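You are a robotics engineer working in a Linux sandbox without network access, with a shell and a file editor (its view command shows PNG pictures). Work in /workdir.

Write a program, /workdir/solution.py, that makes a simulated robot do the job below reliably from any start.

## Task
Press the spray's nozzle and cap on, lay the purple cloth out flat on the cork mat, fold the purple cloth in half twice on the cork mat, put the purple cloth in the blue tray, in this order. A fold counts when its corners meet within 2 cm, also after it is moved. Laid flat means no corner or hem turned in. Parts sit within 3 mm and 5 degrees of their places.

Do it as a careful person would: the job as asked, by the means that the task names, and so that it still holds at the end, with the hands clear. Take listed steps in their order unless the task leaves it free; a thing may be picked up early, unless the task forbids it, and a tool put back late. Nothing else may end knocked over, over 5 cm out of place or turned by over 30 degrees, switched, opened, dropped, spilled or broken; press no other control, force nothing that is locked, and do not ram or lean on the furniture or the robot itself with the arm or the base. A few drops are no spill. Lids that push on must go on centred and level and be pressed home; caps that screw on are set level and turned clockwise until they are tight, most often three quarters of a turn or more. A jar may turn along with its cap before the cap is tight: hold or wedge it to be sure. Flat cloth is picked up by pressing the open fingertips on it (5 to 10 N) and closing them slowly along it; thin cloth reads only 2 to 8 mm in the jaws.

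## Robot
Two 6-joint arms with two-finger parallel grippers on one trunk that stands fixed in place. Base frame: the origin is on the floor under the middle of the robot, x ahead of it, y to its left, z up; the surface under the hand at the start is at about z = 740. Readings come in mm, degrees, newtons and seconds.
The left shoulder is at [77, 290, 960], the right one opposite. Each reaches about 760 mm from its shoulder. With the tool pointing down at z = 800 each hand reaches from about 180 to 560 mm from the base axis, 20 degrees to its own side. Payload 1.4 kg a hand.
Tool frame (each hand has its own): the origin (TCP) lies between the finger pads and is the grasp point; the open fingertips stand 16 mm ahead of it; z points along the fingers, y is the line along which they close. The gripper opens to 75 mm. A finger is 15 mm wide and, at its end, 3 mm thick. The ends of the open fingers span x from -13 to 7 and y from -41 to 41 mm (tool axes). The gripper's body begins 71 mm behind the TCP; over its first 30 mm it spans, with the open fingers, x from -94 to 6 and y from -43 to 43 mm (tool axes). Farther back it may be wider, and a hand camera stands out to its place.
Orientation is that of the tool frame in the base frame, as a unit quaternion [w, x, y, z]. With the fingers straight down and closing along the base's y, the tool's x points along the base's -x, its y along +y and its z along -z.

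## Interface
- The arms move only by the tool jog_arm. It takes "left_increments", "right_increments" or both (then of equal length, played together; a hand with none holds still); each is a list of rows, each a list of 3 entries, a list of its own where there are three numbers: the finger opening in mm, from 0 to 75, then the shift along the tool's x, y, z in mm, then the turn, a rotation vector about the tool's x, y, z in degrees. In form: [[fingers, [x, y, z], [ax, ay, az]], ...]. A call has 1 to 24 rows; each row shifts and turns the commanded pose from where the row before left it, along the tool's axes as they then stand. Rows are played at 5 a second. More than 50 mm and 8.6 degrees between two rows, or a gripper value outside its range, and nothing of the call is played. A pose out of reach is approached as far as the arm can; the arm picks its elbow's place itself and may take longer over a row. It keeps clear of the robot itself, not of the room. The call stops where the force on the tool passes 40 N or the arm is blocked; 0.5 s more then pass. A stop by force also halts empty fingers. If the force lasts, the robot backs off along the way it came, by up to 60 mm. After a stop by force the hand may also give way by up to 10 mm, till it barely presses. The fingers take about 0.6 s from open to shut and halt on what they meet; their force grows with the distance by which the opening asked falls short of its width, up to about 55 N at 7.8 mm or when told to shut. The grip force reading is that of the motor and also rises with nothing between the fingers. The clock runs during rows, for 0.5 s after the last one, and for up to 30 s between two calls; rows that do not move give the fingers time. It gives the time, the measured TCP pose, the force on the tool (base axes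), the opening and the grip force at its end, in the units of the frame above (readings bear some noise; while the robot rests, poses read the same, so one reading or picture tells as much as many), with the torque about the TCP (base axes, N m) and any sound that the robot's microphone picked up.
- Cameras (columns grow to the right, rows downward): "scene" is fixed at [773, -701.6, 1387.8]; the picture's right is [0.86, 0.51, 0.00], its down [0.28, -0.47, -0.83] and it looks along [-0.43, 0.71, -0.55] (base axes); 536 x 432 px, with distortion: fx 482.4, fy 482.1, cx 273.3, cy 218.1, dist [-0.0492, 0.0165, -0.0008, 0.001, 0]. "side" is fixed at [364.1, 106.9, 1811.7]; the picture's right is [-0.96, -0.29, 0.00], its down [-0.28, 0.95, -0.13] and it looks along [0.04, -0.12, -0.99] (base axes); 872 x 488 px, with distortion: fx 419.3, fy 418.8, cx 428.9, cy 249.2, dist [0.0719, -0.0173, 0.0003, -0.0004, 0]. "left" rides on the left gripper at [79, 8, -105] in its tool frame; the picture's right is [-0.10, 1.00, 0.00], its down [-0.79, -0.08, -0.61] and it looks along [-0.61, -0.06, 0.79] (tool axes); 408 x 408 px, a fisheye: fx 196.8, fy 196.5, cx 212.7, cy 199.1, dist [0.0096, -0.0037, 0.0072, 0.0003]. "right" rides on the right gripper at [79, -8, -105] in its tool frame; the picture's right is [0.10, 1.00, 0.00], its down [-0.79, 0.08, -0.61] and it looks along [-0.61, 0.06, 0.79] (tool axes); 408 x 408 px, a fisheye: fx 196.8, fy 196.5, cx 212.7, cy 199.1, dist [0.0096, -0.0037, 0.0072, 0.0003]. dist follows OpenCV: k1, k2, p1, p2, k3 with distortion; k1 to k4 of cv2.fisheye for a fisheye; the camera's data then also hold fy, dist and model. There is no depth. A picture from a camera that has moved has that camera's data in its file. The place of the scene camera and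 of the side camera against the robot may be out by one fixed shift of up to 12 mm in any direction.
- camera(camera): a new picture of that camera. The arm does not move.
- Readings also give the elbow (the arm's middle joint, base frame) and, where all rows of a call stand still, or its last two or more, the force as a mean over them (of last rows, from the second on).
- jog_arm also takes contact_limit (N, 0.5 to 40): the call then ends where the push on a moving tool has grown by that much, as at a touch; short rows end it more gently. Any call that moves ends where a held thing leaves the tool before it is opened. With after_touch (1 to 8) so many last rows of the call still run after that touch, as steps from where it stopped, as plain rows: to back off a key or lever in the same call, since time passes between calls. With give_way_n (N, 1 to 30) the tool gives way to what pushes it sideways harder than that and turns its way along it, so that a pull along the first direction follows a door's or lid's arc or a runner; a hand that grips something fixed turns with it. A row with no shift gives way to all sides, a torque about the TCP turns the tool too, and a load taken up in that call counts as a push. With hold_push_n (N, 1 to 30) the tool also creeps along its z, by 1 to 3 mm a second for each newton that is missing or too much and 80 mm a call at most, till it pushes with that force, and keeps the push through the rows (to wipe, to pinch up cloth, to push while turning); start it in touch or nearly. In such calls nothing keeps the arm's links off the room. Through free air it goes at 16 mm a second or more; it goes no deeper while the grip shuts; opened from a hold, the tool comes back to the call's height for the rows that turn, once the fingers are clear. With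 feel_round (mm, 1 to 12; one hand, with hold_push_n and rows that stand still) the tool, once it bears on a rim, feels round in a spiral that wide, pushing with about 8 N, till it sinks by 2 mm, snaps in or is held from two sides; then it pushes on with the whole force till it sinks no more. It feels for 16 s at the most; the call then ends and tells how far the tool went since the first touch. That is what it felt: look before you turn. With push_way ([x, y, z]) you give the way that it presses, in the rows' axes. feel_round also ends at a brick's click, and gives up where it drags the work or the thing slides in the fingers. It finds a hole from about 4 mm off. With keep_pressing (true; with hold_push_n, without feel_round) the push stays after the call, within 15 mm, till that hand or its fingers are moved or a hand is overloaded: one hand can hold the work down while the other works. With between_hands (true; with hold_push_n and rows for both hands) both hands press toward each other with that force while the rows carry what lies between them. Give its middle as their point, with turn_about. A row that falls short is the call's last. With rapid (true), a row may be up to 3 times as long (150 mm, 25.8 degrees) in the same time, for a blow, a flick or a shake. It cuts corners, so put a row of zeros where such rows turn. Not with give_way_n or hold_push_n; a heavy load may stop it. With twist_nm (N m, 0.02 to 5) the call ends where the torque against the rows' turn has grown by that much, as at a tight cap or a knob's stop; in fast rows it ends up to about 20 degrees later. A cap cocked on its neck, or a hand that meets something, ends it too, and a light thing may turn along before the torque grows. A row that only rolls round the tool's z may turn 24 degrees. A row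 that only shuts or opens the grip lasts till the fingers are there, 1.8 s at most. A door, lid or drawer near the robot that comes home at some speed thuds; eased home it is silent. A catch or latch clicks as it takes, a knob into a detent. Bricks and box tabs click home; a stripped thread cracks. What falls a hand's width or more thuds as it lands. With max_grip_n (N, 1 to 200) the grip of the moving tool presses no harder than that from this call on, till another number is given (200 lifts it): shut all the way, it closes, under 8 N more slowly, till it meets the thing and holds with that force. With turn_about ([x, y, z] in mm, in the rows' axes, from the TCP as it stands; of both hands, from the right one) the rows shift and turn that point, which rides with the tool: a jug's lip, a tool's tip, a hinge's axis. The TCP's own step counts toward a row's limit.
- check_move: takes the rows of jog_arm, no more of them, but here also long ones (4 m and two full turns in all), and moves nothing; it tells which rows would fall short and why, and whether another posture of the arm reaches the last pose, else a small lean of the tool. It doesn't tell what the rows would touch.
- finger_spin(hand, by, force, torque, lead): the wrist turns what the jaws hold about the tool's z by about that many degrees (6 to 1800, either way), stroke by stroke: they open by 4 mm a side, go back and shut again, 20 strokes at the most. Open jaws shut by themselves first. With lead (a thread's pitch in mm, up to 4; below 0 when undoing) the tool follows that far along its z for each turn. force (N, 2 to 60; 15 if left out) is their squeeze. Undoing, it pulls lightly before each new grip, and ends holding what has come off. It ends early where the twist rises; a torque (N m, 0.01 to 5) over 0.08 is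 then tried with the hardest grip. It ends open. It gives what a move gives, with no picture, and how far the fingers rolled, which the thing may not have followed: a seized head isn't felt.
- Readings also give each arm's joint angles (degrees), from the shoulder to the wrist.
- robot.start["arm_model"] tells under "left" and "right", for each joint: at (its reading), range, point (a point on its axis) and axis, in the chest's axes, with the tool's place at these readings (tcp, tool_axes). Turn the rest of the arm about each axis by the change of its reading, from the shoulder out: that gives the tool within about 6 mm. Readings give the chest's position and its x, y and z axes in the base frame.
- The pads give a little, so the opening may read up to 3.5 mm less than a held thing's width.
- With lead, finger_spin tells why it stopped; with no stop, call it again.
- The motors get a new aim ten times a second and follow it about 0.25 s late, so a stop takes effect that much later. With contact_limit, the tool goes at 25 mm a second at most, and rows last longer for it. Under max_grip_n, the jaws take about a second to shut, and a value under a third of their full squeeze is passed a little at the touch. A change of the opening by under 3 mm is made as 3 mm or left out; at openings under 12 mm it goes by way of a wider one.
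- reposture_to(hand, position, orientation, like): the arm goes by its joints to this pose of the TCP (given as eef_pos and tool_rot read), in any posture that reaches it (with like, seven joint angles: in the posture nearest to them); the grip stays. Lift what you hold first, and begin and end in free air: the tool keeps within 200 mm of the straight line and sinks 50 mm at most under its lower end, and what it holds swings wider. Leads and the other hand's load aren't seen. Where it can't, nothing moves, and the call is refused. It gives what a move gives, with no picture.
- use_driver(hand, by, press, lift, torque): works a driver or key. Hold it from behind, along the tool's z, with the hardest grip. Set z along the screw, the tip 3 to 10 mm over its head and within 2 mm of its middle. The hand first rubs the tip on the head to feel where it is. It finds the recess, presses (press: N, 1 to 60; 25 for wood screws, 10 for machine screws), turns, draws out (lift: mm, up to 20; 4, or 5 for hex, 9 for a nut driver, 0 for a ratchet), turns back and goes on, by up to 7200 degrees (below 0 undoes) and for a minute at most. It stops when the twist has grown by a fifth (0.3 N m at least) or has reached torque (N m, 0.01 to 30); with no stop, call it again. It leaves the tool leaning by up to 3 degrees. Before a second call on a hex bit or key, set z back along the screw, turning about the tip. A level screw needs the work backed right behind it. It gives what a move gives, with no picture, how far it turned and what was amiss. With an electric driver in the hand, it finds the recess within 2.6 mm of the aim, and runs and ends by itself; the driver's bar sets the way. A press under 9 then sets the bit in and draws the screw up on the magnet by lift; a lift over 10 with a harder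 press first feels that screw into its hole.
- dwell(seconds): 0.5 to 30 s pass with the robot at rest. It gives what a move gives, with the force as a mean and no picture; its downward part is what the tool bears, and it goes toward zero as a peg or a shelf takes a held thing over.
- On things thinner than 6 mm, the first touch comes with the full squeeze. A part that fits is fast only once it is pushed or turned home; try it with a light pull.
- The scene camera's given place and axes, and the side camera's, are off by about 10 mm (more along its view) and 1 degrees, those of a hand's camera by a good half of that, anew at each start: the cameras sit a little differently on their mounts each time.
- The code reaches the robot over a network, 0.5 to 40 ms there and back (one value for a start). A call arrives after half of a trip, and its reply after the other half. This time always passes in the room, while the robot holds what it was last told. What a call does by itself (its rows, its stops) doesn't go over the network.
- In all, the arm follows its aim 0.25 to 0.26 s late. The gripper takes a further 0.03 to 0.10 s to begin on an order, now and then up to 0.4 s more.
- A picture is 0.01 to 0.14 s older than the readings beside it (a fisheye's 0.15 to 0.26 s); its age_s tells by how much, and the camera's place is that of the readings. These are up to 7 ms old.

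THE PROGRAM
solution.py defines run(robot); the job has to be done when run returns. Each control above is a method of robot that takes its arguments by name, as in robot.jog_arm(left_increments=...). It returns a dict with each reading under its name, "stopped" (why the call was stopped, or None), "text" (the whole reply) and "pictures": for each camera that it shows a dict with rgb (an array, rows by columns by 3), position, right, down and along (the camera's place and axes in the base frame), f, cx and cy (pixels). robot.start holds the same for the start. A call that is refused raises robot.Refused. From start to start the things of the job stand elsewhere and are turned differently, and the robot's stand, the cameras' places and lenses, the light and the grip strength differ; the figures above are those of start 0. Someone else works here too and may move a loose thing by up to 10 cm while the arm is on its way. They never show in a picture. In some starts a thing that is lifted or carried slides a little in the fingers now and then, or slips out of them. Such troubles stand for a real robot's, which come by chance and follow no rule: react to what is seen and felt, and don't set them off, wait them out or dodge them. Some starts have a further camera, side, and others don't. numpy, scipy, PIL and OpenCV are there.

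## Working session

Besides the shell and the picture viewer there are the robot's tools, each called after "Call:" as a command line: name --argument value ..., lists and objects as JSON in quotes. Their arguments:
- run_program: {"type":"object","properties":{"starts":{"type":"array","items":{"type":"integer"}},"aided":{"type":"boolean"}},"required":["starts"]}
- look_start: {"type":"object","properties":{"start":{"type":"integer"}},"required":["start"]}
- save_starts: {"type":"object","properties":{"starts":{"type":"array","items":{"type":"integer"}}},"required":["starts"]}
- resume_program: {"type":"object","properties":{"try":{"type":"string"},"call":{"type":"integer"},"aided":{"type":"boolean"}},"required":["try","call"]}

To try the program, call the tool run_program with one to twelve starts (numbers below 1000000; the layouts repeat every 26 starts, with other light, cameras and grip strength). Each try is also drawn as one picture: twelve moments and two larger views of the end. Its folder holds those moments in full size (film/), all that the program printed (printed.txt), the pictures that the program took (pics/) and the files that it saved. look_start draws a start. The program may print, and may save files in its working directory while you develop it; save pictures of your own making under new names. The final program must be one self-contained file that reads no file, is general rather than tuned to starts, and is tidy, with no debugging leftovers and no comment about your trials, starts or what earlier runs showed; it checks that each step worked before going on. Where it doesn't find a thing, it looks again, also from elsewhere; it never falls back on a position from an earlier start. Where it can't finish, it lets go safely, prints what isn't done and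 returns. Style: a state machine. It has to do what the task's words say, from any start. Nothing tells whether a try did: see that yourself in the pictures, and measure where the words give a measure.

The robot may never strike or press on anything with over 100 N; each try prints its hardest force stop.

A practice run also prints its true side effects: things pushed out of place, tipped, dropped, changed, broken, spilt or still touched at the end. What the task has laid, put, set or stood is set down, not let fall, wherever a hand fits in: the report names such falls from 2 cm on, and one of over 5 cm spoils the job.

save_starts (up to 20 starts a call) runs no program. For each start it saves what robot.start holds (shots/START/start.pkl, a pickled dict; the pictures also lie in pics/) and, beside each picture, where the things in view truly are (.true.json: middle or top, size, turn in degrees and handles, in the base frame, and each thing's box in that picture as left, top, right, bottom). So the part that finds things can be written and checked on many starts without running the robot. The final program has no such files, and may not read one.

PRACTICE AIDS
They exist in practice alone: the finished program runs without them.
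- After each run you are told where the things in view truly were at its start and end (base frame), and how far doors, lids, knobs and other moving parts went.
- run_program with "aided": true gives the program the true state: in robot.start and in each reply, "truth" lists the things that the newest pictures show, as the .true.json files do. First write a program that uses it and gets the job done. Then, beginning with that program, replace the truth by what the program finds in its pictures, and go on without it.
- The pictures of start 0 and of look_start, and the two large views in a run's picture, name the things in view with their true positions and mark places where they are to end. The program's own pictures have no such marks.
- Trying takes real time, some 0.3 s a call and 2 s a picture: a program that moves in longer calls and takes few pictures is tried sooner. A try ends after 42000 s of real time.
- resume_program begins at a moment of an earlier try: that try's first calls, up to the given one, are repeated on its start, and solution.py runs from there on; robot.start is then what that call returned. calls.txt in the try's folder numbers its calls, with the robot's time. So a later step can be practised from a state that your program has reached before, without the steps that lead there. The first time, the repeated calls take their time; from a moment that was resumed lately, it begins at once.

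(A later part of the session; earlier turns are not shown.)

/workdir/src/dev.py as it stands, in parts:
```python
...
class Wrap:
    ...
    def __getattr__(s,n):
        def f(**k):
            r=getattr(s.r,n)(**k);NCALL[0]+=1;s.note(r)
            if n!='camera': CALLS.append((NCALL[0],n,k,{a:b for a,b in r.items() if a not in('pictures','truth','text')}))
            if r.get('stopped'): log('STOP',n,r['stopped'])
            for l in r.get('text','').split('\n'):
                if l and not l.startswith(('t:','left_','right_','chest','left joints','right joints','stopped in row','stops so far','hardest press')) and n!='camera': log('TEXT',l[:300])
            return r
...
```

View /workdir/view/148_start309.jpg

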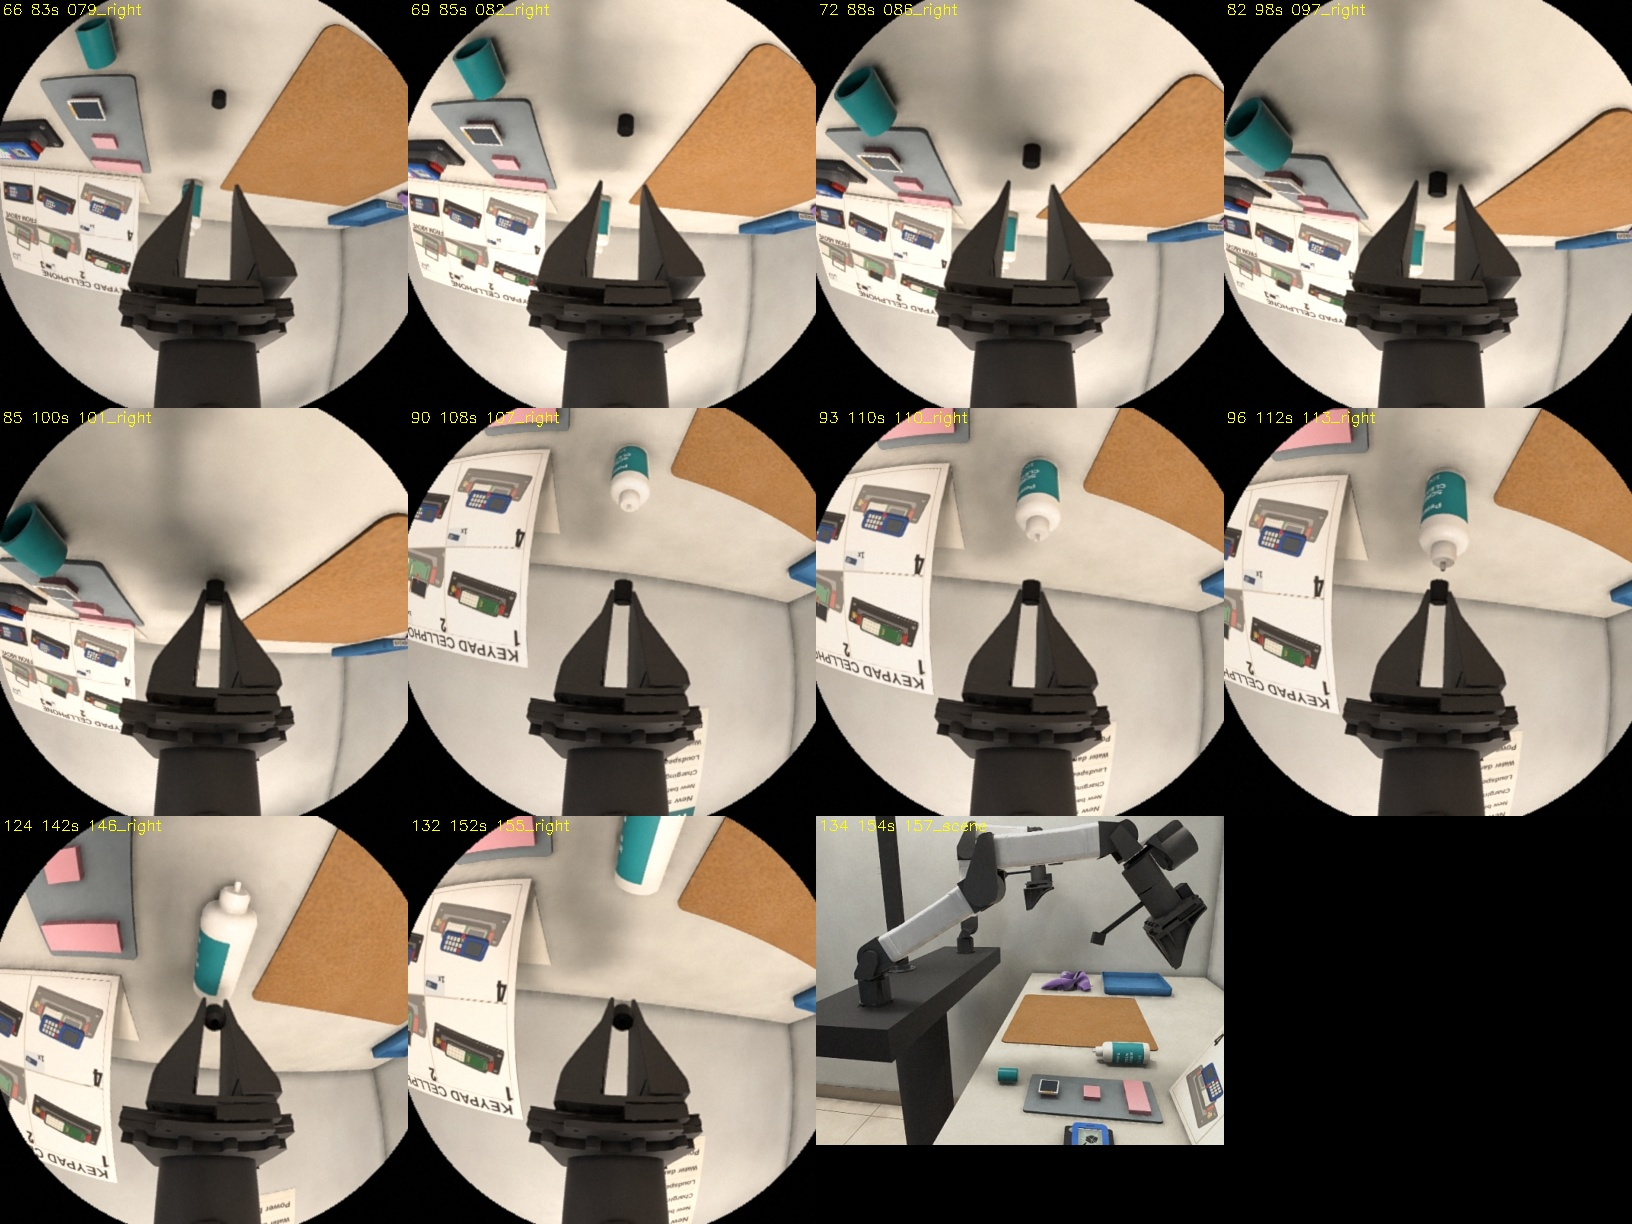

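View /workdir/view/148_start304.jpg

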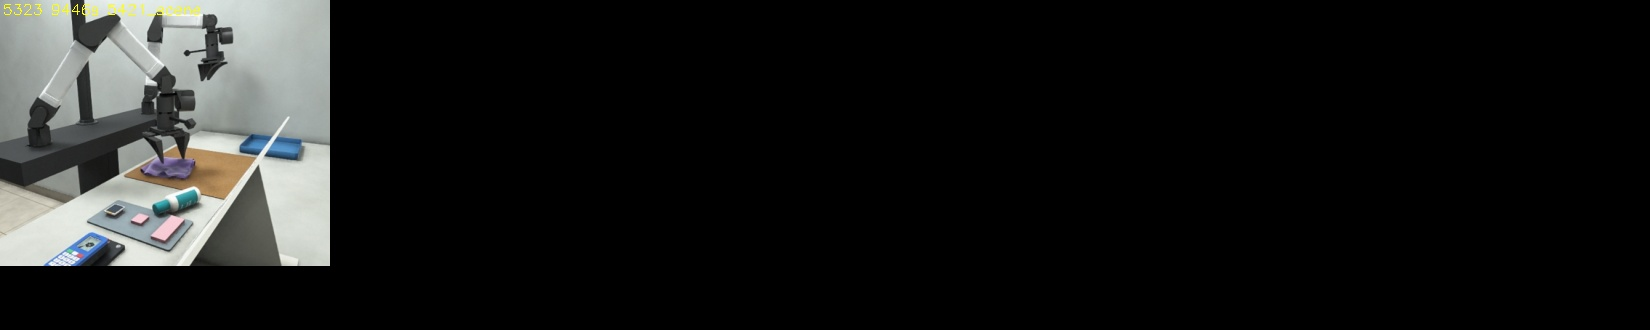

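View /workdir/view/148_start306.jpg

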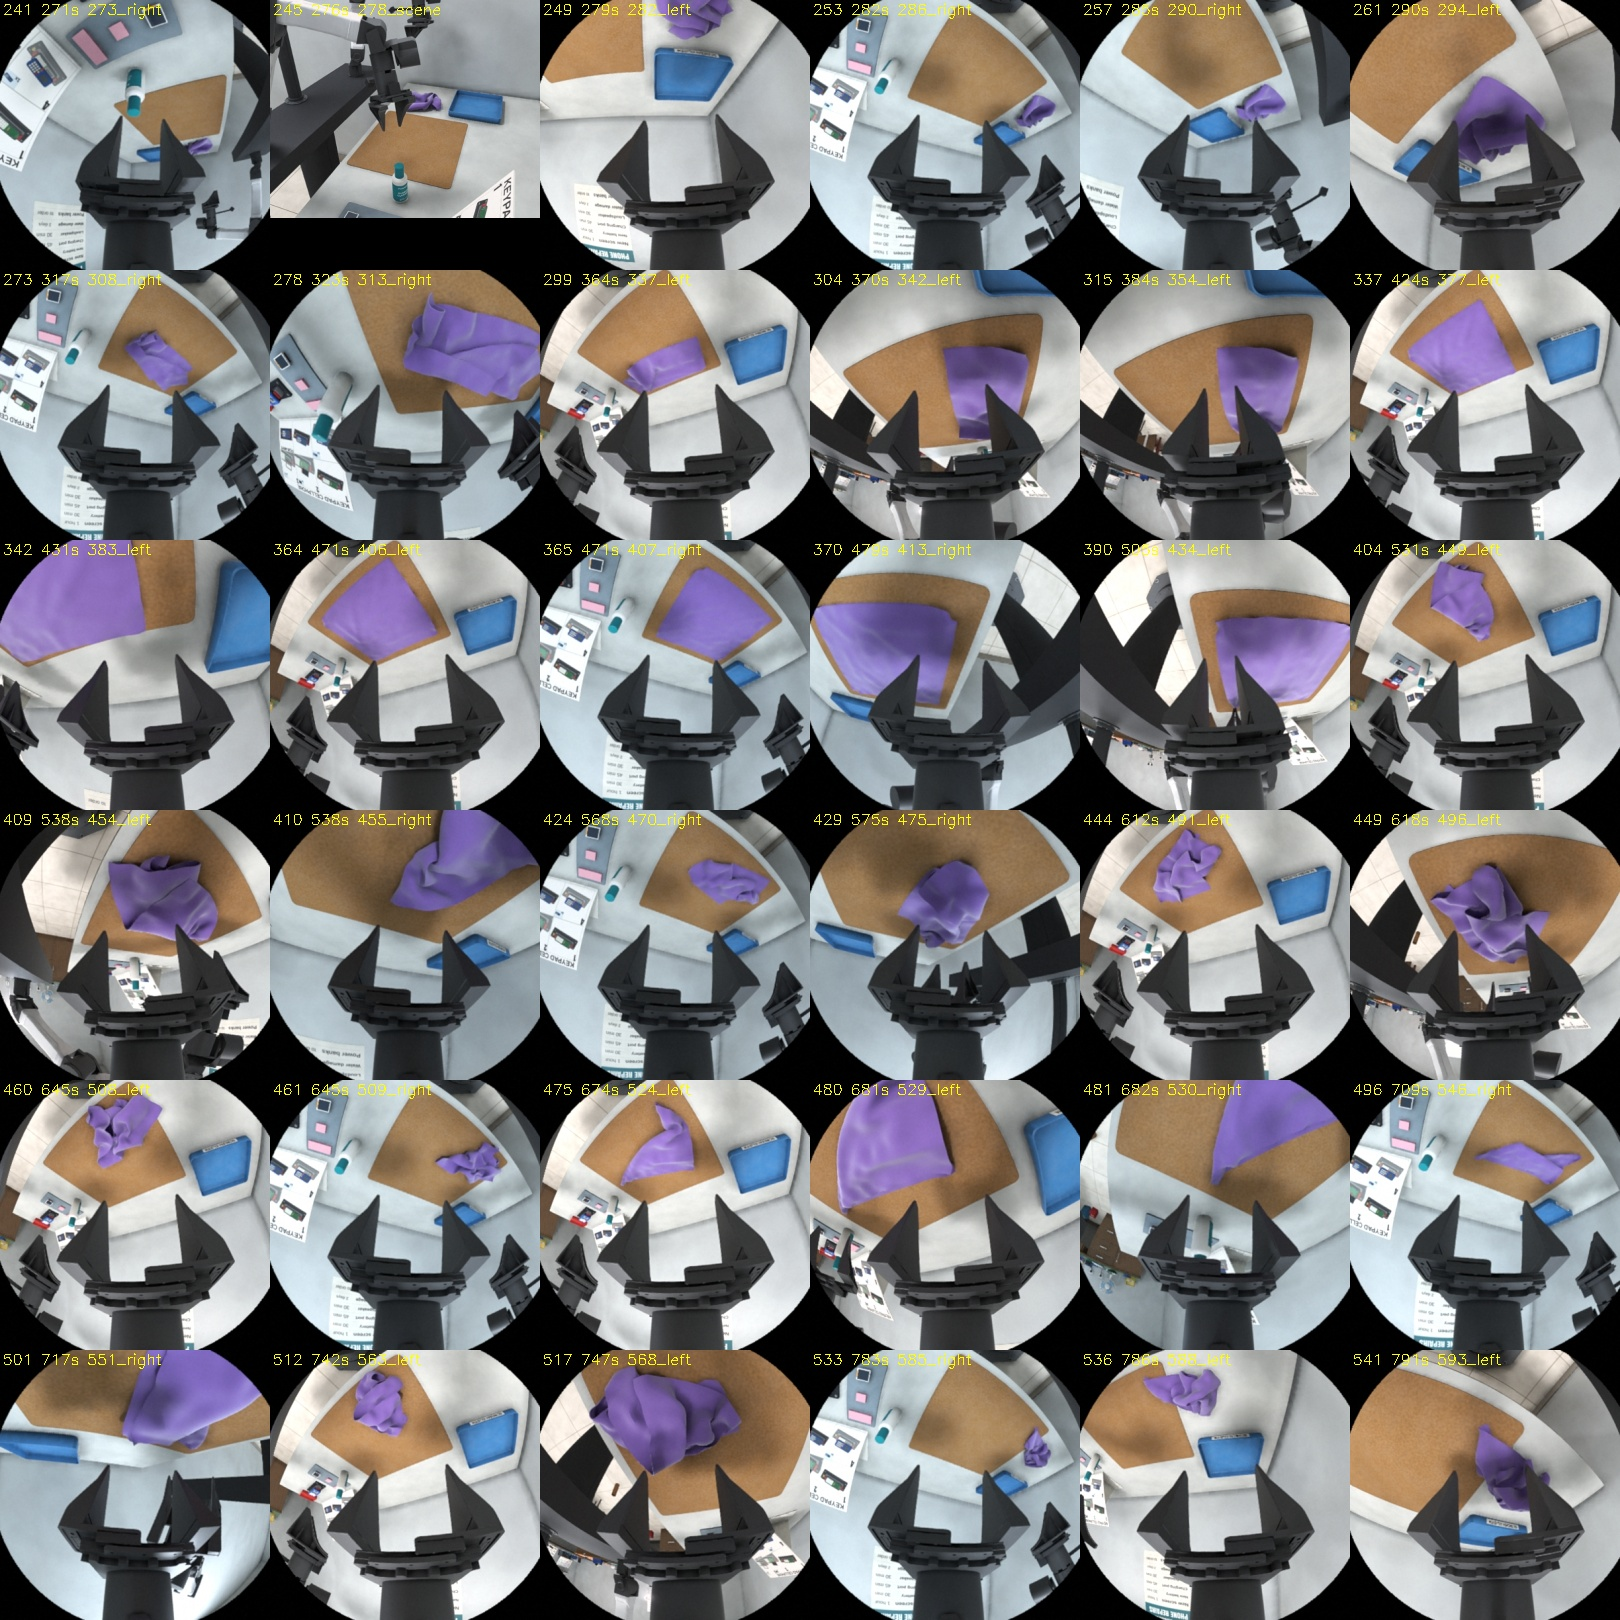

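```bash
cd /workdir && cat src/cloth.py
```

```text
# ---------------------------------------------------------------- handling the cloth

SHUT = 1.2  # the opening asked for to hold cloth
FIRM = 0.9  # the least opening read with a fresh grip on it


def outline_in(views, plan, z=MAT_Z + 2.0):
    """The outline of the largest patch of cloth that views show, or None."""
    round_brush = cv2.getStructuringElement(cv2.MORPH_ELLIPSE, (9, 9))
    patches = blobs(cv2.morphologyEx(cloth_map(views, plan, z).astype(np.uint8), cv2.MORPH_CLOSE, round_brush), 4000)
    return Outline(patches[0], plan, views) if patches else None


def survey(rig, aside=0.0):
    """The cloth's outline, seen from above by both hands' cameras, which follow it if it lies off the mat's middle."""
    centre = rig.mat.centre
    plan = TopMap(centre - [260.0, 400.0, 0.0], centre + [340.0, 520.0, 0.0])
    for otherwise in (150.0, -70.0, 0.0):
        poses = {arm: (vec(min(centre[0] - 90.0, 410.0), centre[1] + arm.kin.sign * 150.0 + aside, 1010.0),
                       tool_axes(aside / 6.0 - arm.kin.sign * 25.0, 22.0)) for arm in rig.arms}
        glide(rig, poses, {arm: [OPEN] for arm in rig.arms})
        found = outline_in([arm.look() for arm in rig.arms], plan)
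        better = otherwise if found is None else np.clip(found.centre[1] - centre[1], -70.0, 150.0)
        if found is not None and abs(better - aside) < 120.0:
            return found
        aside = better
    raise Failed("the cloth is not to be seen")


def pinch_postures(spots):
    """Postures for the hands at spots, and their cost. A spot is a point for the fingertips and a direction for the jaws."""
    costs = {arm: 0.3 * np.abs(wrap(2.0 * (YAWS + 90.0 - heading(jaws)))) / 2.0 + 0.15 * np.abs(wrap(YAWS - outward(arm, tip)))
             + 0.7 * np.abs(TILTS - 10.0) + np.maximum(TILTS - 30.0, 0.0) + 1000.0 * (arm.rig.tray.beside(tip) < 30.0)
             for arm, (tip, jaws) in spots.items()}
    return best_postures({arm: spot[0] for arm, spot in spots.items()}, dict.fromkeys(spots, POSTURES), costs, (0.0, 70.0))


def hover(rig, seen, tips, postures):
    """Bring the hands over spots of the cloth and check that it still lies as it was seen. Returns the hands' views."""
    goals = {arm: tip_pose(tips[arm] + UP * 115.0, postures[arm]) if arm in tips else home(arm)
             for arm in rig.arms if arm not in holding(rig)}
    glide(rig, goals)
    rig.play({arm: path(arm.aimed, tip_pose(tips[arm] + UP * 70.0, postures[arm])) for arm in tips})
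    views = {}
    for arm, tip in tips.items():
        if norm(tip_of(arm.pose) - tip - UP * 70.0) > 25.0:
            raise Failed(f"the {arm.side} hand did not get over the cloth")
        view = views[arm] = arm.look()
        view.origin, view.axes = arm.model.camera(arm.q)
        near = (norm(seen.plan.xy - tip[:2]) < 70.0) & (ndimage.distance_transform_edt(seen.mask) > 8.0)
        missing = np.mean(seen.plan.of(view, bare(view.image), MAT_Z + 2.0)[near] > 0.5)
        log('   hover', arm.side, yt(postures[arm]), round(float(missing), 2))
        if missing > 0.15:
            raise Failed("the cloth is not where it was seen")
    return views


def slip_row(stopped):
    """The row in which a call ended because cloth slid off a pad, or 0. While the jaws close, that does no harm."""
    match = re.search(r"row (\d+).*left the tool", stopped or "")
    return int(match[1]) if match else 0


def stroke(shifts, openings, push):
    """Hand by hand, press the fingertips down and move the fingers from one opening to another while the hand shifts."""
    for arm, shift in shifts.items():
        shares = np.r_[np.zeros(9), np.linspace(0.0, 1.0, 8), 1.0]
        while len(shares) > 1:
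            point, axes = arm.aimed
            poses = [(point + shift * (share - shares[0]), axes) if share > last else None for last, share in zip(shares, shares[1:])]
            stopped = arm.play(poses, np.interp(shares[1:], (0.0, 1.0), openings),
                               hold_push_n=push, push_way=(arm.axes.T @ -UP).tolist(), max_grip_n=200.0)
            shares = shares[slip_row(stopped) or len(shares):]


def lower(rig, tips, postures, opening, height=12.0, rounds=1):
    """Bring the open fingertips to a height over spots, placed so that they land on them under a push."""
    goals = {arm: tip_pose(tips[arm] - 7.0 * at_height(postures[arm][:, 2], 0.0) + UP * height, postures[arm]) for arm in tips}
    rig.play({arm: path(arm.aimed, goals[arm], 15.0) + [None] for arm in tips}, dict.fromkeys(tips, [opening]))
    for _ in range(rounds):
        settle(rig, goals)


def pinch(rig, tips, postures, opening, shifts=None):
    """Pinch the cloth up at spots. A hand that gets nothing tries once more, pressing harder."""
    lower(rig, tips, postures, opening)
    stroke(shifts or dict.fromkeys(tips, np.zeros(3)), (opening, SHUT), 7.0)
    log('   pinch', [(arm.side[0], (tip_of(arm.pose) - tips[arm]).round(1).tolist(), arm.width, arm.force[2]) for arm in tips])
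    for arm in set(tips) - set(holding(rig, FIRM)):
        rise(rig, [arm], UP * 12.0)
        lower(rig, {arm: at_height(tip_of(arm.pose), MAT_Z)}, postures, opening)
        stroke({arm: np.zeros(3)}, (opening, SHUT), 10.0)
        log('   repinch', arm.side, arm.width)
    check_grip(rig, list(tips), opening)


def check_grip(rig, arms, opening):
    if set(holding(rig, FIRM)) != set(arms):
        release(rig, arms, opening)
        raise Failed("the fingers did not get the cloth")


def settle(rig, goals):
    """Work off what the soft joints have left of a move."""
    fixes = {arm: (arm.aimed[0] + 0.85 * (point - arm.point), from_rotvec(0.7 * to_rotvec(axes @ arm.axes.T)) @ arm.aimed[1])
             for arm, (point, axes) in goals.items()}
    rig.play({arm: [fix, None] for arm, fix in fixes.items()})


def rise(rig, arms, by=UP * 70.0):
    rig.play({arm: path(arm.pose, (arm.point + by, arm.axes), 12.0) for arm in arms})


def release(rig, arms, opening=40.0):
    rig.play(dict.fromkeys(arms, [None] * 4), dict.fromkeys(arms, np.linspace(SHUT, opening, 5)[1:]))
    rise(rig, arms)


def holding(rig, least=0.25):
    """The hands with cloth in their jaws. It thins out as it is carried."""
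    return [arm for arm in rig.arms if arm.grip == SHUT and least < arm.width < 14.0]


def waypoints(stages, step=60.0):
    """Points at most a step apart on the straight ways between stages, without the first."""
    points = []
    for a, b in zip(stages, stages[1:]):
        count = int(np.ceil(max(np.abs(b - a).max(), 1.0) / step))
        points += [a + (b - a) * k / count for k in range(1, count + 1)]
    return points


def carry(rig, ways, wishes, step=22.0):
    """Lead the cloth along ways, and check that it stays in the hands."""
    poses, cost = plan_carry({arm: arm.aimed for arm in ways}, ways, wishes, step)
    if cost > 1000.0:
        raise Failed("the hands cannot follow the way that the cloth has to go")
    stopped = rig.play(poses)
    if stopped or set(holding(rig)) != set(ways):
        raise Failed(f"the cloth was not carried all the way ({stopped or 'it left the fingers'})")


def work_place(rig):
    """Where the flat cloth's middle is to lie: all on the mat, as handy as may be, and with room between it and the bottle."""
    x, y, _ = rig.posts["bottle"][0]
    beside = min(abs(x - strip_edge(rig) + 14.0), abs(x - rig.mat.centre[0] + 110.0))
    least = y + 128.0 + np.sqrt(max(145.0 ** 2 - beside ** 2, 95.0 ** 2))
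    return rig.mat.centre + np.clip(vec(450.0, max(least, 2.0), MAT_Z) - rig.mat.centre, [-16.0, 0.0, 0.0], [16.0, 20.0, 0.0])


def strip_edge(rig):
    """How far ahead the once folded cloth's loose edges are to lie."""
    return max(rig.mat.centre[0] - 30.0, 430.0)


def drape(rig, arm):
    """Let the cloth hang from one hand and draw it across the mat, so that its lowest corner trails."""
    tip, side = tip_of(arm.aimed), arm.kin.sign
    middle = vec(min(rig.mat.centre[0], 470.0), *rig.mat.centre[1:])
    aside = 290.0 if arm is rig.left else min(rig.posts["bottle"][0][1] + 170.0 - middle[1], -60.0)
    way = waypoints([tip, at_height(tip, max(tip[2], MAT_Z + 120.0)), middle + vec(0.0, aside, 340.0),
                     middle + vec(0.0, side * -50.0, 40.0), middle + vec(0.0, side * -130.0, 16.0)])
    carry(rig, {arm: way}, {arm: [tool_axes(side * -45.0, 15.0)] * len(way)}, 26.0)
    release(rig, [arm])


def fetch(rig, seen, corners, depth=24.0):
    """Take the first of some corners that a hand reaches well, and drape the cloth from it."""
    options = []
    for rank, corner in enumerate(corners):
        tip = corner.point + unit(corner.inward + unit(seen.centre - corner.point)) * depth
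        for arm in rig.arms:
            postures, cost = pinch_postures({arm: (tip, np.cross(UP, corner.inward))})
            options.append((cost + 40.0 * rank + 60.0 * (arm is rig.right), arm, tip, postures))
    cost, arm, tip, postures = min(options, key=lambda option: option[0])
    if cost > 1000.0:
        raise Failed("the cloth is out of reach")
    hover(rig, seen, {arm: tip}, postures)
    pinch(rig, {arm: tip}, postures, 52.0)
    drape(rig, arm)


class Span:
    """Both hands holding the cloth. A stage is the middle between them, their line's turn from the y axis and their distance."""

    def __init__(self, rig):
        self.rig = rig
        self.first = self.stage()
        self.axes = {arm: rot(2, -self.first[3]) @ arm.axes for arm in rig.arms}

    def stage(self):
        left, right = (tip_of(arm.aimed) for arm in self.rig.arms)
        return np.r_[(left + right) / 2.0, wrap(heading(left - right) - 90.0), norm((left - right)[:2])]

    def go(self, stages, step=22.0, lean=0.0):
        """Go through stages, leaning the hands about their line by the end."""
        scale = vec(1.0, 1.0, 1.0, 3.0, 1.0)
        way = [stage / scale for stage in waypoints([stage * scale for stage in [self.stage()] + stages])]
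        leans = np.linspace(0.0, lean, len(way) + 1)[1:]
        ways = {arm: [w[:3] + arm.kin.sign * w[4] / 2.0 * along(90.0 + w[3]) for w in way] for arm in self.axes}
        wishes = {arm: [rot(2, w[3]) @ rot(1, -more) @ axes for w, more in zip(way, leans)] for arm, axes in self.axes.items()}
        carry(self.rig, ways, wishes, step)

    def tension(self):
        left, right = self.rig.arms
        return float((right.force - left.force) @ unit(left.point - right.point)) / 2.0

    def widen(self, by, rest):
        """Move the hands apart and wait for some rows."""
        out = along(90.0 + self.stage()[3]) * by / 2.0
        self.rig.play({arm: [(arm.aimed[0] + arm.kin.sign * out, arm.aimed[1])] + [None] * rest for arm in self.axes}, exact=True)
        if len(holding(self.rig)) < 2:
            raise Failed("the cloth left the fingers")

    def stretch(self, most):
        """Draw the hands apart till the cloth is taut, and ease off again. Returns their distance."""
        slack, pull = None, 0.0
        for _ in range(20):
            if self.stage()[4] > most or pull > 2.1:
                break
            self.widen(8.0 if pull > 1.0 else 12.0, 2)
            slack = min(self.tension(), 1.5) if slack is None else slack
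            pull = self.tension() - slack
        log('   tension', round(self.tension(), 1), round(norm(tip_of(self.rig.left.pose) - tip_of(self.rig.right.pose))), round(self.stage()[4]))
        self.widen(-9.0 - 3.0 * np.clip(pull - 2.6, -0.5, 3.0), 0)
        return self.stage()[4]


def hem_cost(seen, first, second):
    """How little the outline from one corner to another looks like a whole hem with clean corners."""
    chord = second.point - first.point
    stretch = seen.stretch(first.index, first.index + (second.index - first.index) % len(seen.points))
    bend = np.abs(np.cross(stretch - first.point, unit(chord))[:, 2]).max()
    length = 0.5 * max(SIDE - 6.0 - norm(chord), 0.0) + 1.5 * max(norm(chord) - SIDE - 6.0, 0.0)
    return length + 0.6 * bend + sum(0.3 * max(90.0 - c.angle, 0.0) + 0.6 * max(c.angle - 92.0, 0.0) for c in (first, second))


def grip_spot(corner, depth):
    return corner.point + corner.inward * depth, np.cross(UP, corner.inward)


def edge_holds(rig, ends, turn, toward):
    """Holds at two corners: on the edge between them if the cloth is to be laid toward the robot, else on the edges beside it."""
    holds = {}
    for arm, corner in zip(rig.arms, ends):
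        side, other = sorted(corner.sides, key=lambda side: side @ along(turn + 90.0) * arm.kin.sign, reverse=not toward)
        inset = Hold.INSET + Hold.DEPTH * np.tan(np.radians(np.clip(90.0 - corner.angle, 0.0, 35.0)))
        holds[arm] = Hold(corner.point, unit(other - (other @ side) * side), side, Hold.DEPTH, inset, turn)
    return holds


def choose_grips(rig, seen, corners, last, depth, by_edges, across):
    """The two corners to spread the cloth from, other than those held last: spots, postures and, if edges can be raked, holds.

    With across, a side edge is preferred, so that the cloth hangs the other way than before."""
    pairs = [(hem_cost(seen, a, b) + 60.0 * all(any(norm((c.point - p)[:2]) < 65.0 for p in last) for c in (a, b)), a, b)
             for a in corners for b in corners if norm(a.point - b.point) > 150.0]
    options = []
    for unlike, *pair in sorted(pairs, key=lambda pair: pair[0])[:5]:
        for ends in (pair, pair[::-1]):
            turn = wrap(heading(ends[0].point - ends[1].point) - 90.0)
            if abs(turn) > 115.0:
                continue
            toward = (seen.centre - ends[0].point) @ along(turn) > 0.0
            spots = {arm: grip_spot(corner, depth) for arm, corner in zip(rig.arms, ends)}
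            ways = [({arm: spot[0] for arm, spot in spots.items()}, *pinch_postures(spots), None)]
            if by_edges:
                holds = edge_holds(rig, ends, turn, toward)
                ways.append((*rake_postures(holds), holds))
            for tips, postures, cost, holds in ways:
                if cost < 1000.0:
                    pinched = (12.0 + 25.0 * (seen.area > 0.8)) * by_edges + 6.0 * toward
                    options.append((unlike + 0.06 * cost + (0.1 - 0.9 * across) * abs(turn) + pinched * (holds is None), tips, postures, holds))
    return min(options, key=lambda option: option[0])[1:] if options else None


def spread(rig, seen):
    """Hang the cloth taut between both hands and lay it on the mat, the held edge leading.

    Returns the way along x that it was laid, and whether the jaws could be levelled at the end."""
    def stage(x, z):
        return vec(x, place[1], MAT_Z + z, 0.0, width)

    span, place = Span(rig), work_place(rig)
    first = span.first
    way = -np.sign((seen.centre - first[:3]) @ along(first[3]))
    end = max(place[0] + 120.0, 566.0) if way > 0.0 else min(place[0] - 112.0, 392.0)
    start = np.clip(end - way * 390.0, 240.0, 710.0)
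    width = first[4]
    span.go([first + vec(0.0, 0.0, 110.0, 0.0, 0.0), stage(np.clip(first[0], 380.0, 500.0), 320.0)], 30.0)
    width = span.stretch(330.0)
    span.go([stage(start, 308.0)], 30.0)
    spy('hang')
    level, width = max(abs(end - start) - 275.0, 61.0), min(width, SIDE + 6.0)
    span.go([stage(start + way * 60.0, 240.0), stage(start + way * level, 240.0),
             stage(end - way * 24.0, 75.0), stage(end - way * 7.0, 32.0), stage(end, 12.0)])
    tips = {arm: tip_of(arm.aimed) for arm in rig.arms}
    costs = {arm: angle_between(POSTURES, span.axes[arm]) + angle_between(POSTURES, arm.axes)
             + strain(arm, *tip_pose(tip, halfway(POSTURES, arm.axes)), spare=-5.0) for arm, tip in tips.items()}
    postures, cost = best_postures(tips, dict.fromkeys(tips, POSTURES), costs)
    log('   laid', way, first[3], first[4], width, [(yt(span.axes[a]), ytl(a.axes), yt(postures[a])) for a in tips], round(cost))
    if cost < 1000.0:
        rig.play({arm: path(arm.aimed, tip_pose(tip, postures[arm])) for arm, tip in tips.items()})
    spy('laid')
    return way, cost < 1000.0


def spread_by_edges(rig, seen, holds):
    """Spread the cloth from two raked corners. Returns where they end."""
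    take(rig, seen, holds)
    signs = {arm: -np.sign(arm.axes[:, 1] @ hold.way) for arm, hold in holds.items()}
    spread(rig, seen)
    ends = [tip_of(arm.pose) for arm in holds]
    let_fall(rig, {arm: unit(at_height(arm.axes[:, 1], 0.0)) * sign for arm, sign in signs.items()}, 22.0, (9.0, 5.0), 20.0)
    return ends


def spread_by_pinches(rig, seen, tips, postures, opening):
    """Spread the cloth from two pinched corners, and smooth the pinches out. Returns where they end."""
    def gathered(axes, line):
        return 0.5 * opening * abs(axes[:, 1] @ line) * line

    hover(rig, seen, tips, postures)
    line = unit(tips[rig.left] - tips[rig.right])
    pinch(rig, tips, postures, opening, {arm: -arm.kin.sign * gathered(postures[arm], line) - UP for arm in tips})
    way, level = spread(rig, seen)
    if not level:
        release(rig, rig.arms)
        return []
    stroke({arm: arm.kin.sign * gathered(arm.axes, along(90.0)) + way * gathered(arm.axes, along(0.0)) for arm in tips}, (SHUT, opening), 4.0)
    ends = [tip_of(arm.pose) for arm in tips]
    rise(rig, rig.arms)
    return ends
```

```bash
cd /workdir && python3 - <<'E'
import cv2,glob,numpy as np
fs=sorted(glob.glob('runs/148_start306/film/*'))[3:12]
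ims=[]
for f in fs:
    im=cv2.imread(f); im=cv2.resize(im[120:360,120:420],None,fx=1.8,fy=1.8,interpolation=cv2.INTER_CUBIC); cv2.putText(im,f.split('/')[-1],(2,14),0,.5,(0,255,255),1); ims.append(im)
cv2.imwrite('view/f306.jpg',np.vstack([np.hstack(ims[i:i+3]) for i in (0,3,6)]))
E
python3 tools/sheet.py 148_start304 8900 9446 left,right 235 49
sed -E 's/the force on the tool passed its limit at/F/; s/\(the readings.*//; s/stopped in row/r/; s/the cloth was not carried all the way/carry/; s/the held thing left the tool.*/LEFT/; s/ hand//; s/_cloth//' runs/148_start306/printed.txt | tr '\n' '|' | cut -c1-5200; echo; sed -n '388,545p' runs/148_start306/calls.txt | awk '{printf "%s:%s%s ", $1,$2,($4=="camera"?"C":"")}'
```

```text
972 968
54
spread: carry (r 3 (left): LEFT|recover: r 14 (right): F 50 N |recover: carry (r 8 (right): LEFT|spread: r 19 (left): F 49 N |spread: the fingers did not get the cloth|spread: carry (r 12 (right): LEFT|spread: r 12 (left): F 46 N |spread: r 6 (left): F 50 N |recover: carry (r 17 (right): LEFT|fetch: r 24 (left): F 46 N |recover: r 7 (left): F 48 N |recover: r 7 (left): F 46 N |fetch: r 9 (left): F 55 N |recover: r 4 (left): F 56 N |recover: r 4 (left): F 56 N |recover: r 4 (left): F 49 N |recover: r 4 (left): F 49 N |recover: r 3 (left): F 57 N |fetch: r 9 (left): F 58 N |recover: r 4 (left): F 61 N |recover: r 3 (left): F 55 N |recover: r 3 (left): F 55 N |recover: r 3 (left): F 57 N |recover: r 3 (left): F 54 N |fetch: r 10 (left): F 58 N |recover: r 3 (left): F 50 N |spread: r 5 (left): F 52 N |spread: r 12 (right): F 42 N |spread: carry (r 5 (left): LEFT|recover: r 21 (right): F 44 N |spread: carry (r 4 (left): LEFT|spread: r 14 (right): F 46 N |fetch: r 24 (left): F 43 N |recover: r 7 (left): F 43 N |fetch: r 16 (left): F 51 N |recover: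 r 7 (left): F 66 N |fetch: r 7 (left): F 52 N |recover: r 3 (left): F 50 N |recover: r 3 (left): F 60 N |recover: r 3 (left): F 53 N |recover: r 3 (left): F 61 N |recover: r 3 (left): F 53 N |fetch: carry (r 5 (left): LEFT|spread: r 16 (right): F 42 N |fetch: r 19 (left): F 52 N |recover: r 6 (left): F 58 N |recover: r 6 (left): F 60 N |recover: r 6 (left): F 51 N |fetch: r 12 (left): F 52 N |recover: r 6 (left): F 51 N |recover: r 6 (left): F 58 N |spread: r 8 (right): F 56 N |recover: carry (r 18 (left): LEFT|spread: r 17 (left): F 49 N |fetch: carry (r 24 (left): LEFT|spread: carry (r 11 (left): LEFT|recover: r 13 (right): F 51 N |recover: carry (r 8 (right): LEFT|spread: carry (r 12 (left): LEFT|spread: r 7 (left): F 49 N |fetch: carry (r 24 (left): LEFT|fetch: r 7 (left): F 45 N |recover: r 4 (left): F 40 N |recover: r 4 (left): F 51 N |recover: r 4 (left): F 51 N |recover: r 3 (left): F 53 N |fetch: carry (r 11 (left): LEFT|spread: carry (r 6 (left): LEFT|spread: r 6 (left): F 60 N |spread: there is no clear way for the arms|spread: r 7 (left): F 46 N |fetch: carry (r 10 (left): LEFT|spread: r 4 (left): F 51 N |spread: r 13 (left): F 50 N |spread: r 13 (left): the arm was blocked; the commanded pose is now the measured one|spread: carry (r 4 (right): LEFT|recover: r 17 (left): F 54 N |recover: r 7 (left): F 54 N |fetch: r 7 (left): F 45 N |recover: r 5 (left): F 49 N |recover: r 5 (left): F 50 N |recover: r 4 (left): F 52 N |recover: r 3 (left): F 58 N |recover: r 3 (left): F 52 N |fetch: r 5 (left): F 45 N |recover: r 3 (left): F 58 N |recover: r 3 (left): F 50 N |recover: r 3 (left): F 51 N |recover: r 3 (left): F 50 N |recover: r 3 (left): F 54 N |fetch: r 7 (left): F 46 N |recover: r 5 (left): F 47 N |recover: r 5 (left): F 49 N |recover: r 3 (left): F 51 N |recover: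 r 7 (left): F 64 N |recover: r 4 (left): F 54 N |fetch: r 9 (left): F 54 N |recover: r 5 (left): F 51 N |recover: r 5 (left): F 54 N |recover: r 4 (left): F 51 N |recover: r 4 (left): F 57 N |recover: r 4 (left): F 64 N |fetch: r 19 (left): F 57 N |recover: r 7 (left): F 55 N |recover: r 7 (left): F 61 N |recover: r 7 (left): F 57 N |recover: r 7 (left): F 59 N |recover: r 7 (left): F 55 N |fetch: r 6 (left): F 52 N |recover: r 3 (left): F 54 N |recover: r 3 (left): F 51 N |recover: r 4 (left): F 51 N |spread: r 7 (left): F 72 N |spread: r 8 (left): F 51 N |spread: carry (r 8 (left): LEFT|spread: r 6 (right): the arm was blocked; the commanded pose is now the measured one|spread: carry (r 12 (left): LEFT|spread: r 12 (right): F 46 N |fetch: r 18 (left): F 45 N |recover: r 6 (left): F 50 N |fetch: carry (r 19 (left): LEFT|fetch: r 7 (left): F 51 N |recover: r 4 (left): F 51 N |recover: r 4 (left): F 56 N |recover: r 4 (left): F 56 N |recover: r 4 (left): F 58 N |fetch: r 10 (left): F 44 N |recover: r 7 (left): F 52 N |fetch: r 7 (left): F 61 N |recover: r 4 (left): F 52 N |recover: r 4 (left): F 67 N |recover: r 3 (left): F 59 N |fetch: r 16 (left): F 61 N |recover: r 6 (left): F 62 N |recover: r 6 (left): F 66 N |recover: r 6 (left): F 50 N |recover: r 6 (left): F 63 N |recover: r 6 (left): F 59 N |fetch: r 6 (left): F 45 N |recover: r 3 (left): F 49 N |recover: r 4 (left): F 50 N |recover: r 4 (left): F 51 N |recover: r 4 (left): F 52 N |recover: r 4 (left): F 52 N |fetch: r 5 (left): F 50 N |recover: r 4 (left): F 50 N |recover: r 4 (left): F 57 N |recover: r 4 (left): F 54 N |recover: r 4 (left): F 51 N |recover: r 4 (left): F 59 N |fetch: r 7 (left): F 54 N |Thes could not be got clear: r 3 (left hand): F 61 N |Not done: the cloth does not lie folded twice in the tray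 (recovering did not work in 150 goes).|

388:504.5 389:505.4 390:505.4C 391:507.1 392:508.0 393:509.0 394:513.1 395:514.3 396:516.7 397:519.6 398:523.2 399:523.9 400:526.2 401:527.6 402:529.7 403:530.7 404:530.7C 405:530.7C 406:536.0 407:537.1 408:538.0 409:538.0C 410:538.2C 411:540.0 412:540.9 413:544.9 414:548.8 415:554.3 416:557.4 417:559.2 418:560.9 419:562.8 420:564.6 421:567.5 422:568.5 423:568.5C 424:568.5C 425:573.0 426:574.0 427:574.9 428:574.9C 429:575.1C 430:576.8 431:577.8 432:581.7 433:591.6 434:592.4 435:593.3 436:594.2 437:599.8 438:601.5 439:603.3 440:605.2 441:607.4 442:610.7 443:611.6 444:611.7C 445:611.7C 446:616.3 447:617.2 448:618.1 449:618.2C 450:618.4C 451:620.1 452:621.0 453:630.8 454:634.9 455:638.8 456:640.3 457:641.6 458:644.4 459:645.3 460:645.3C 461:645.4C 462:647.8 463:648.8 464:649.7 465:649.7C 466:651.4 467:652.3 468:657.1 469:662.7 470:667.0 471:668.8 472:670.5 473:673.3 474:674.2 475:674.2C 476:674.3C 477:679.4 478:680.3 479:681.2 480:681.3C 481:681.5C 482:683.3 483:684.2 484:685.4 485:689.5 486:690.8 487:695.0 488:698.6 489:700.3 490:702.0 491:703.8 492:705.7 493:708.3 494:709.2 495:709.2C 496:709.3C 497:714.5 498:715.6 499:716.5 500:716.5C 501:716.7C 502:718.4 503:719.5 504:723.4 505:727.3 506:730.2 507:732.9 508:737.2 509:738.5 510:740.7 511:741.6 512:741.7C 513:741.7C 514:744.7 515:745.6 516:746.6 517:746.6C 518:748.3 519:749.2 520:758.4 521:765.0 522:765.7 523:768.5 524:769.3 525:772.1 526:775.2 527:776.6 528:778.3 529:780.3 530:782.1 531:783.0 532:783.1C 533:783.1C 534:784.8 535:785.8 536:785.8C 537:785.8C 538:789.2 539:790.1 540:791.0 541:791.1C 542:792.8 543:793.7 544:798.5 545:800.9 
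```

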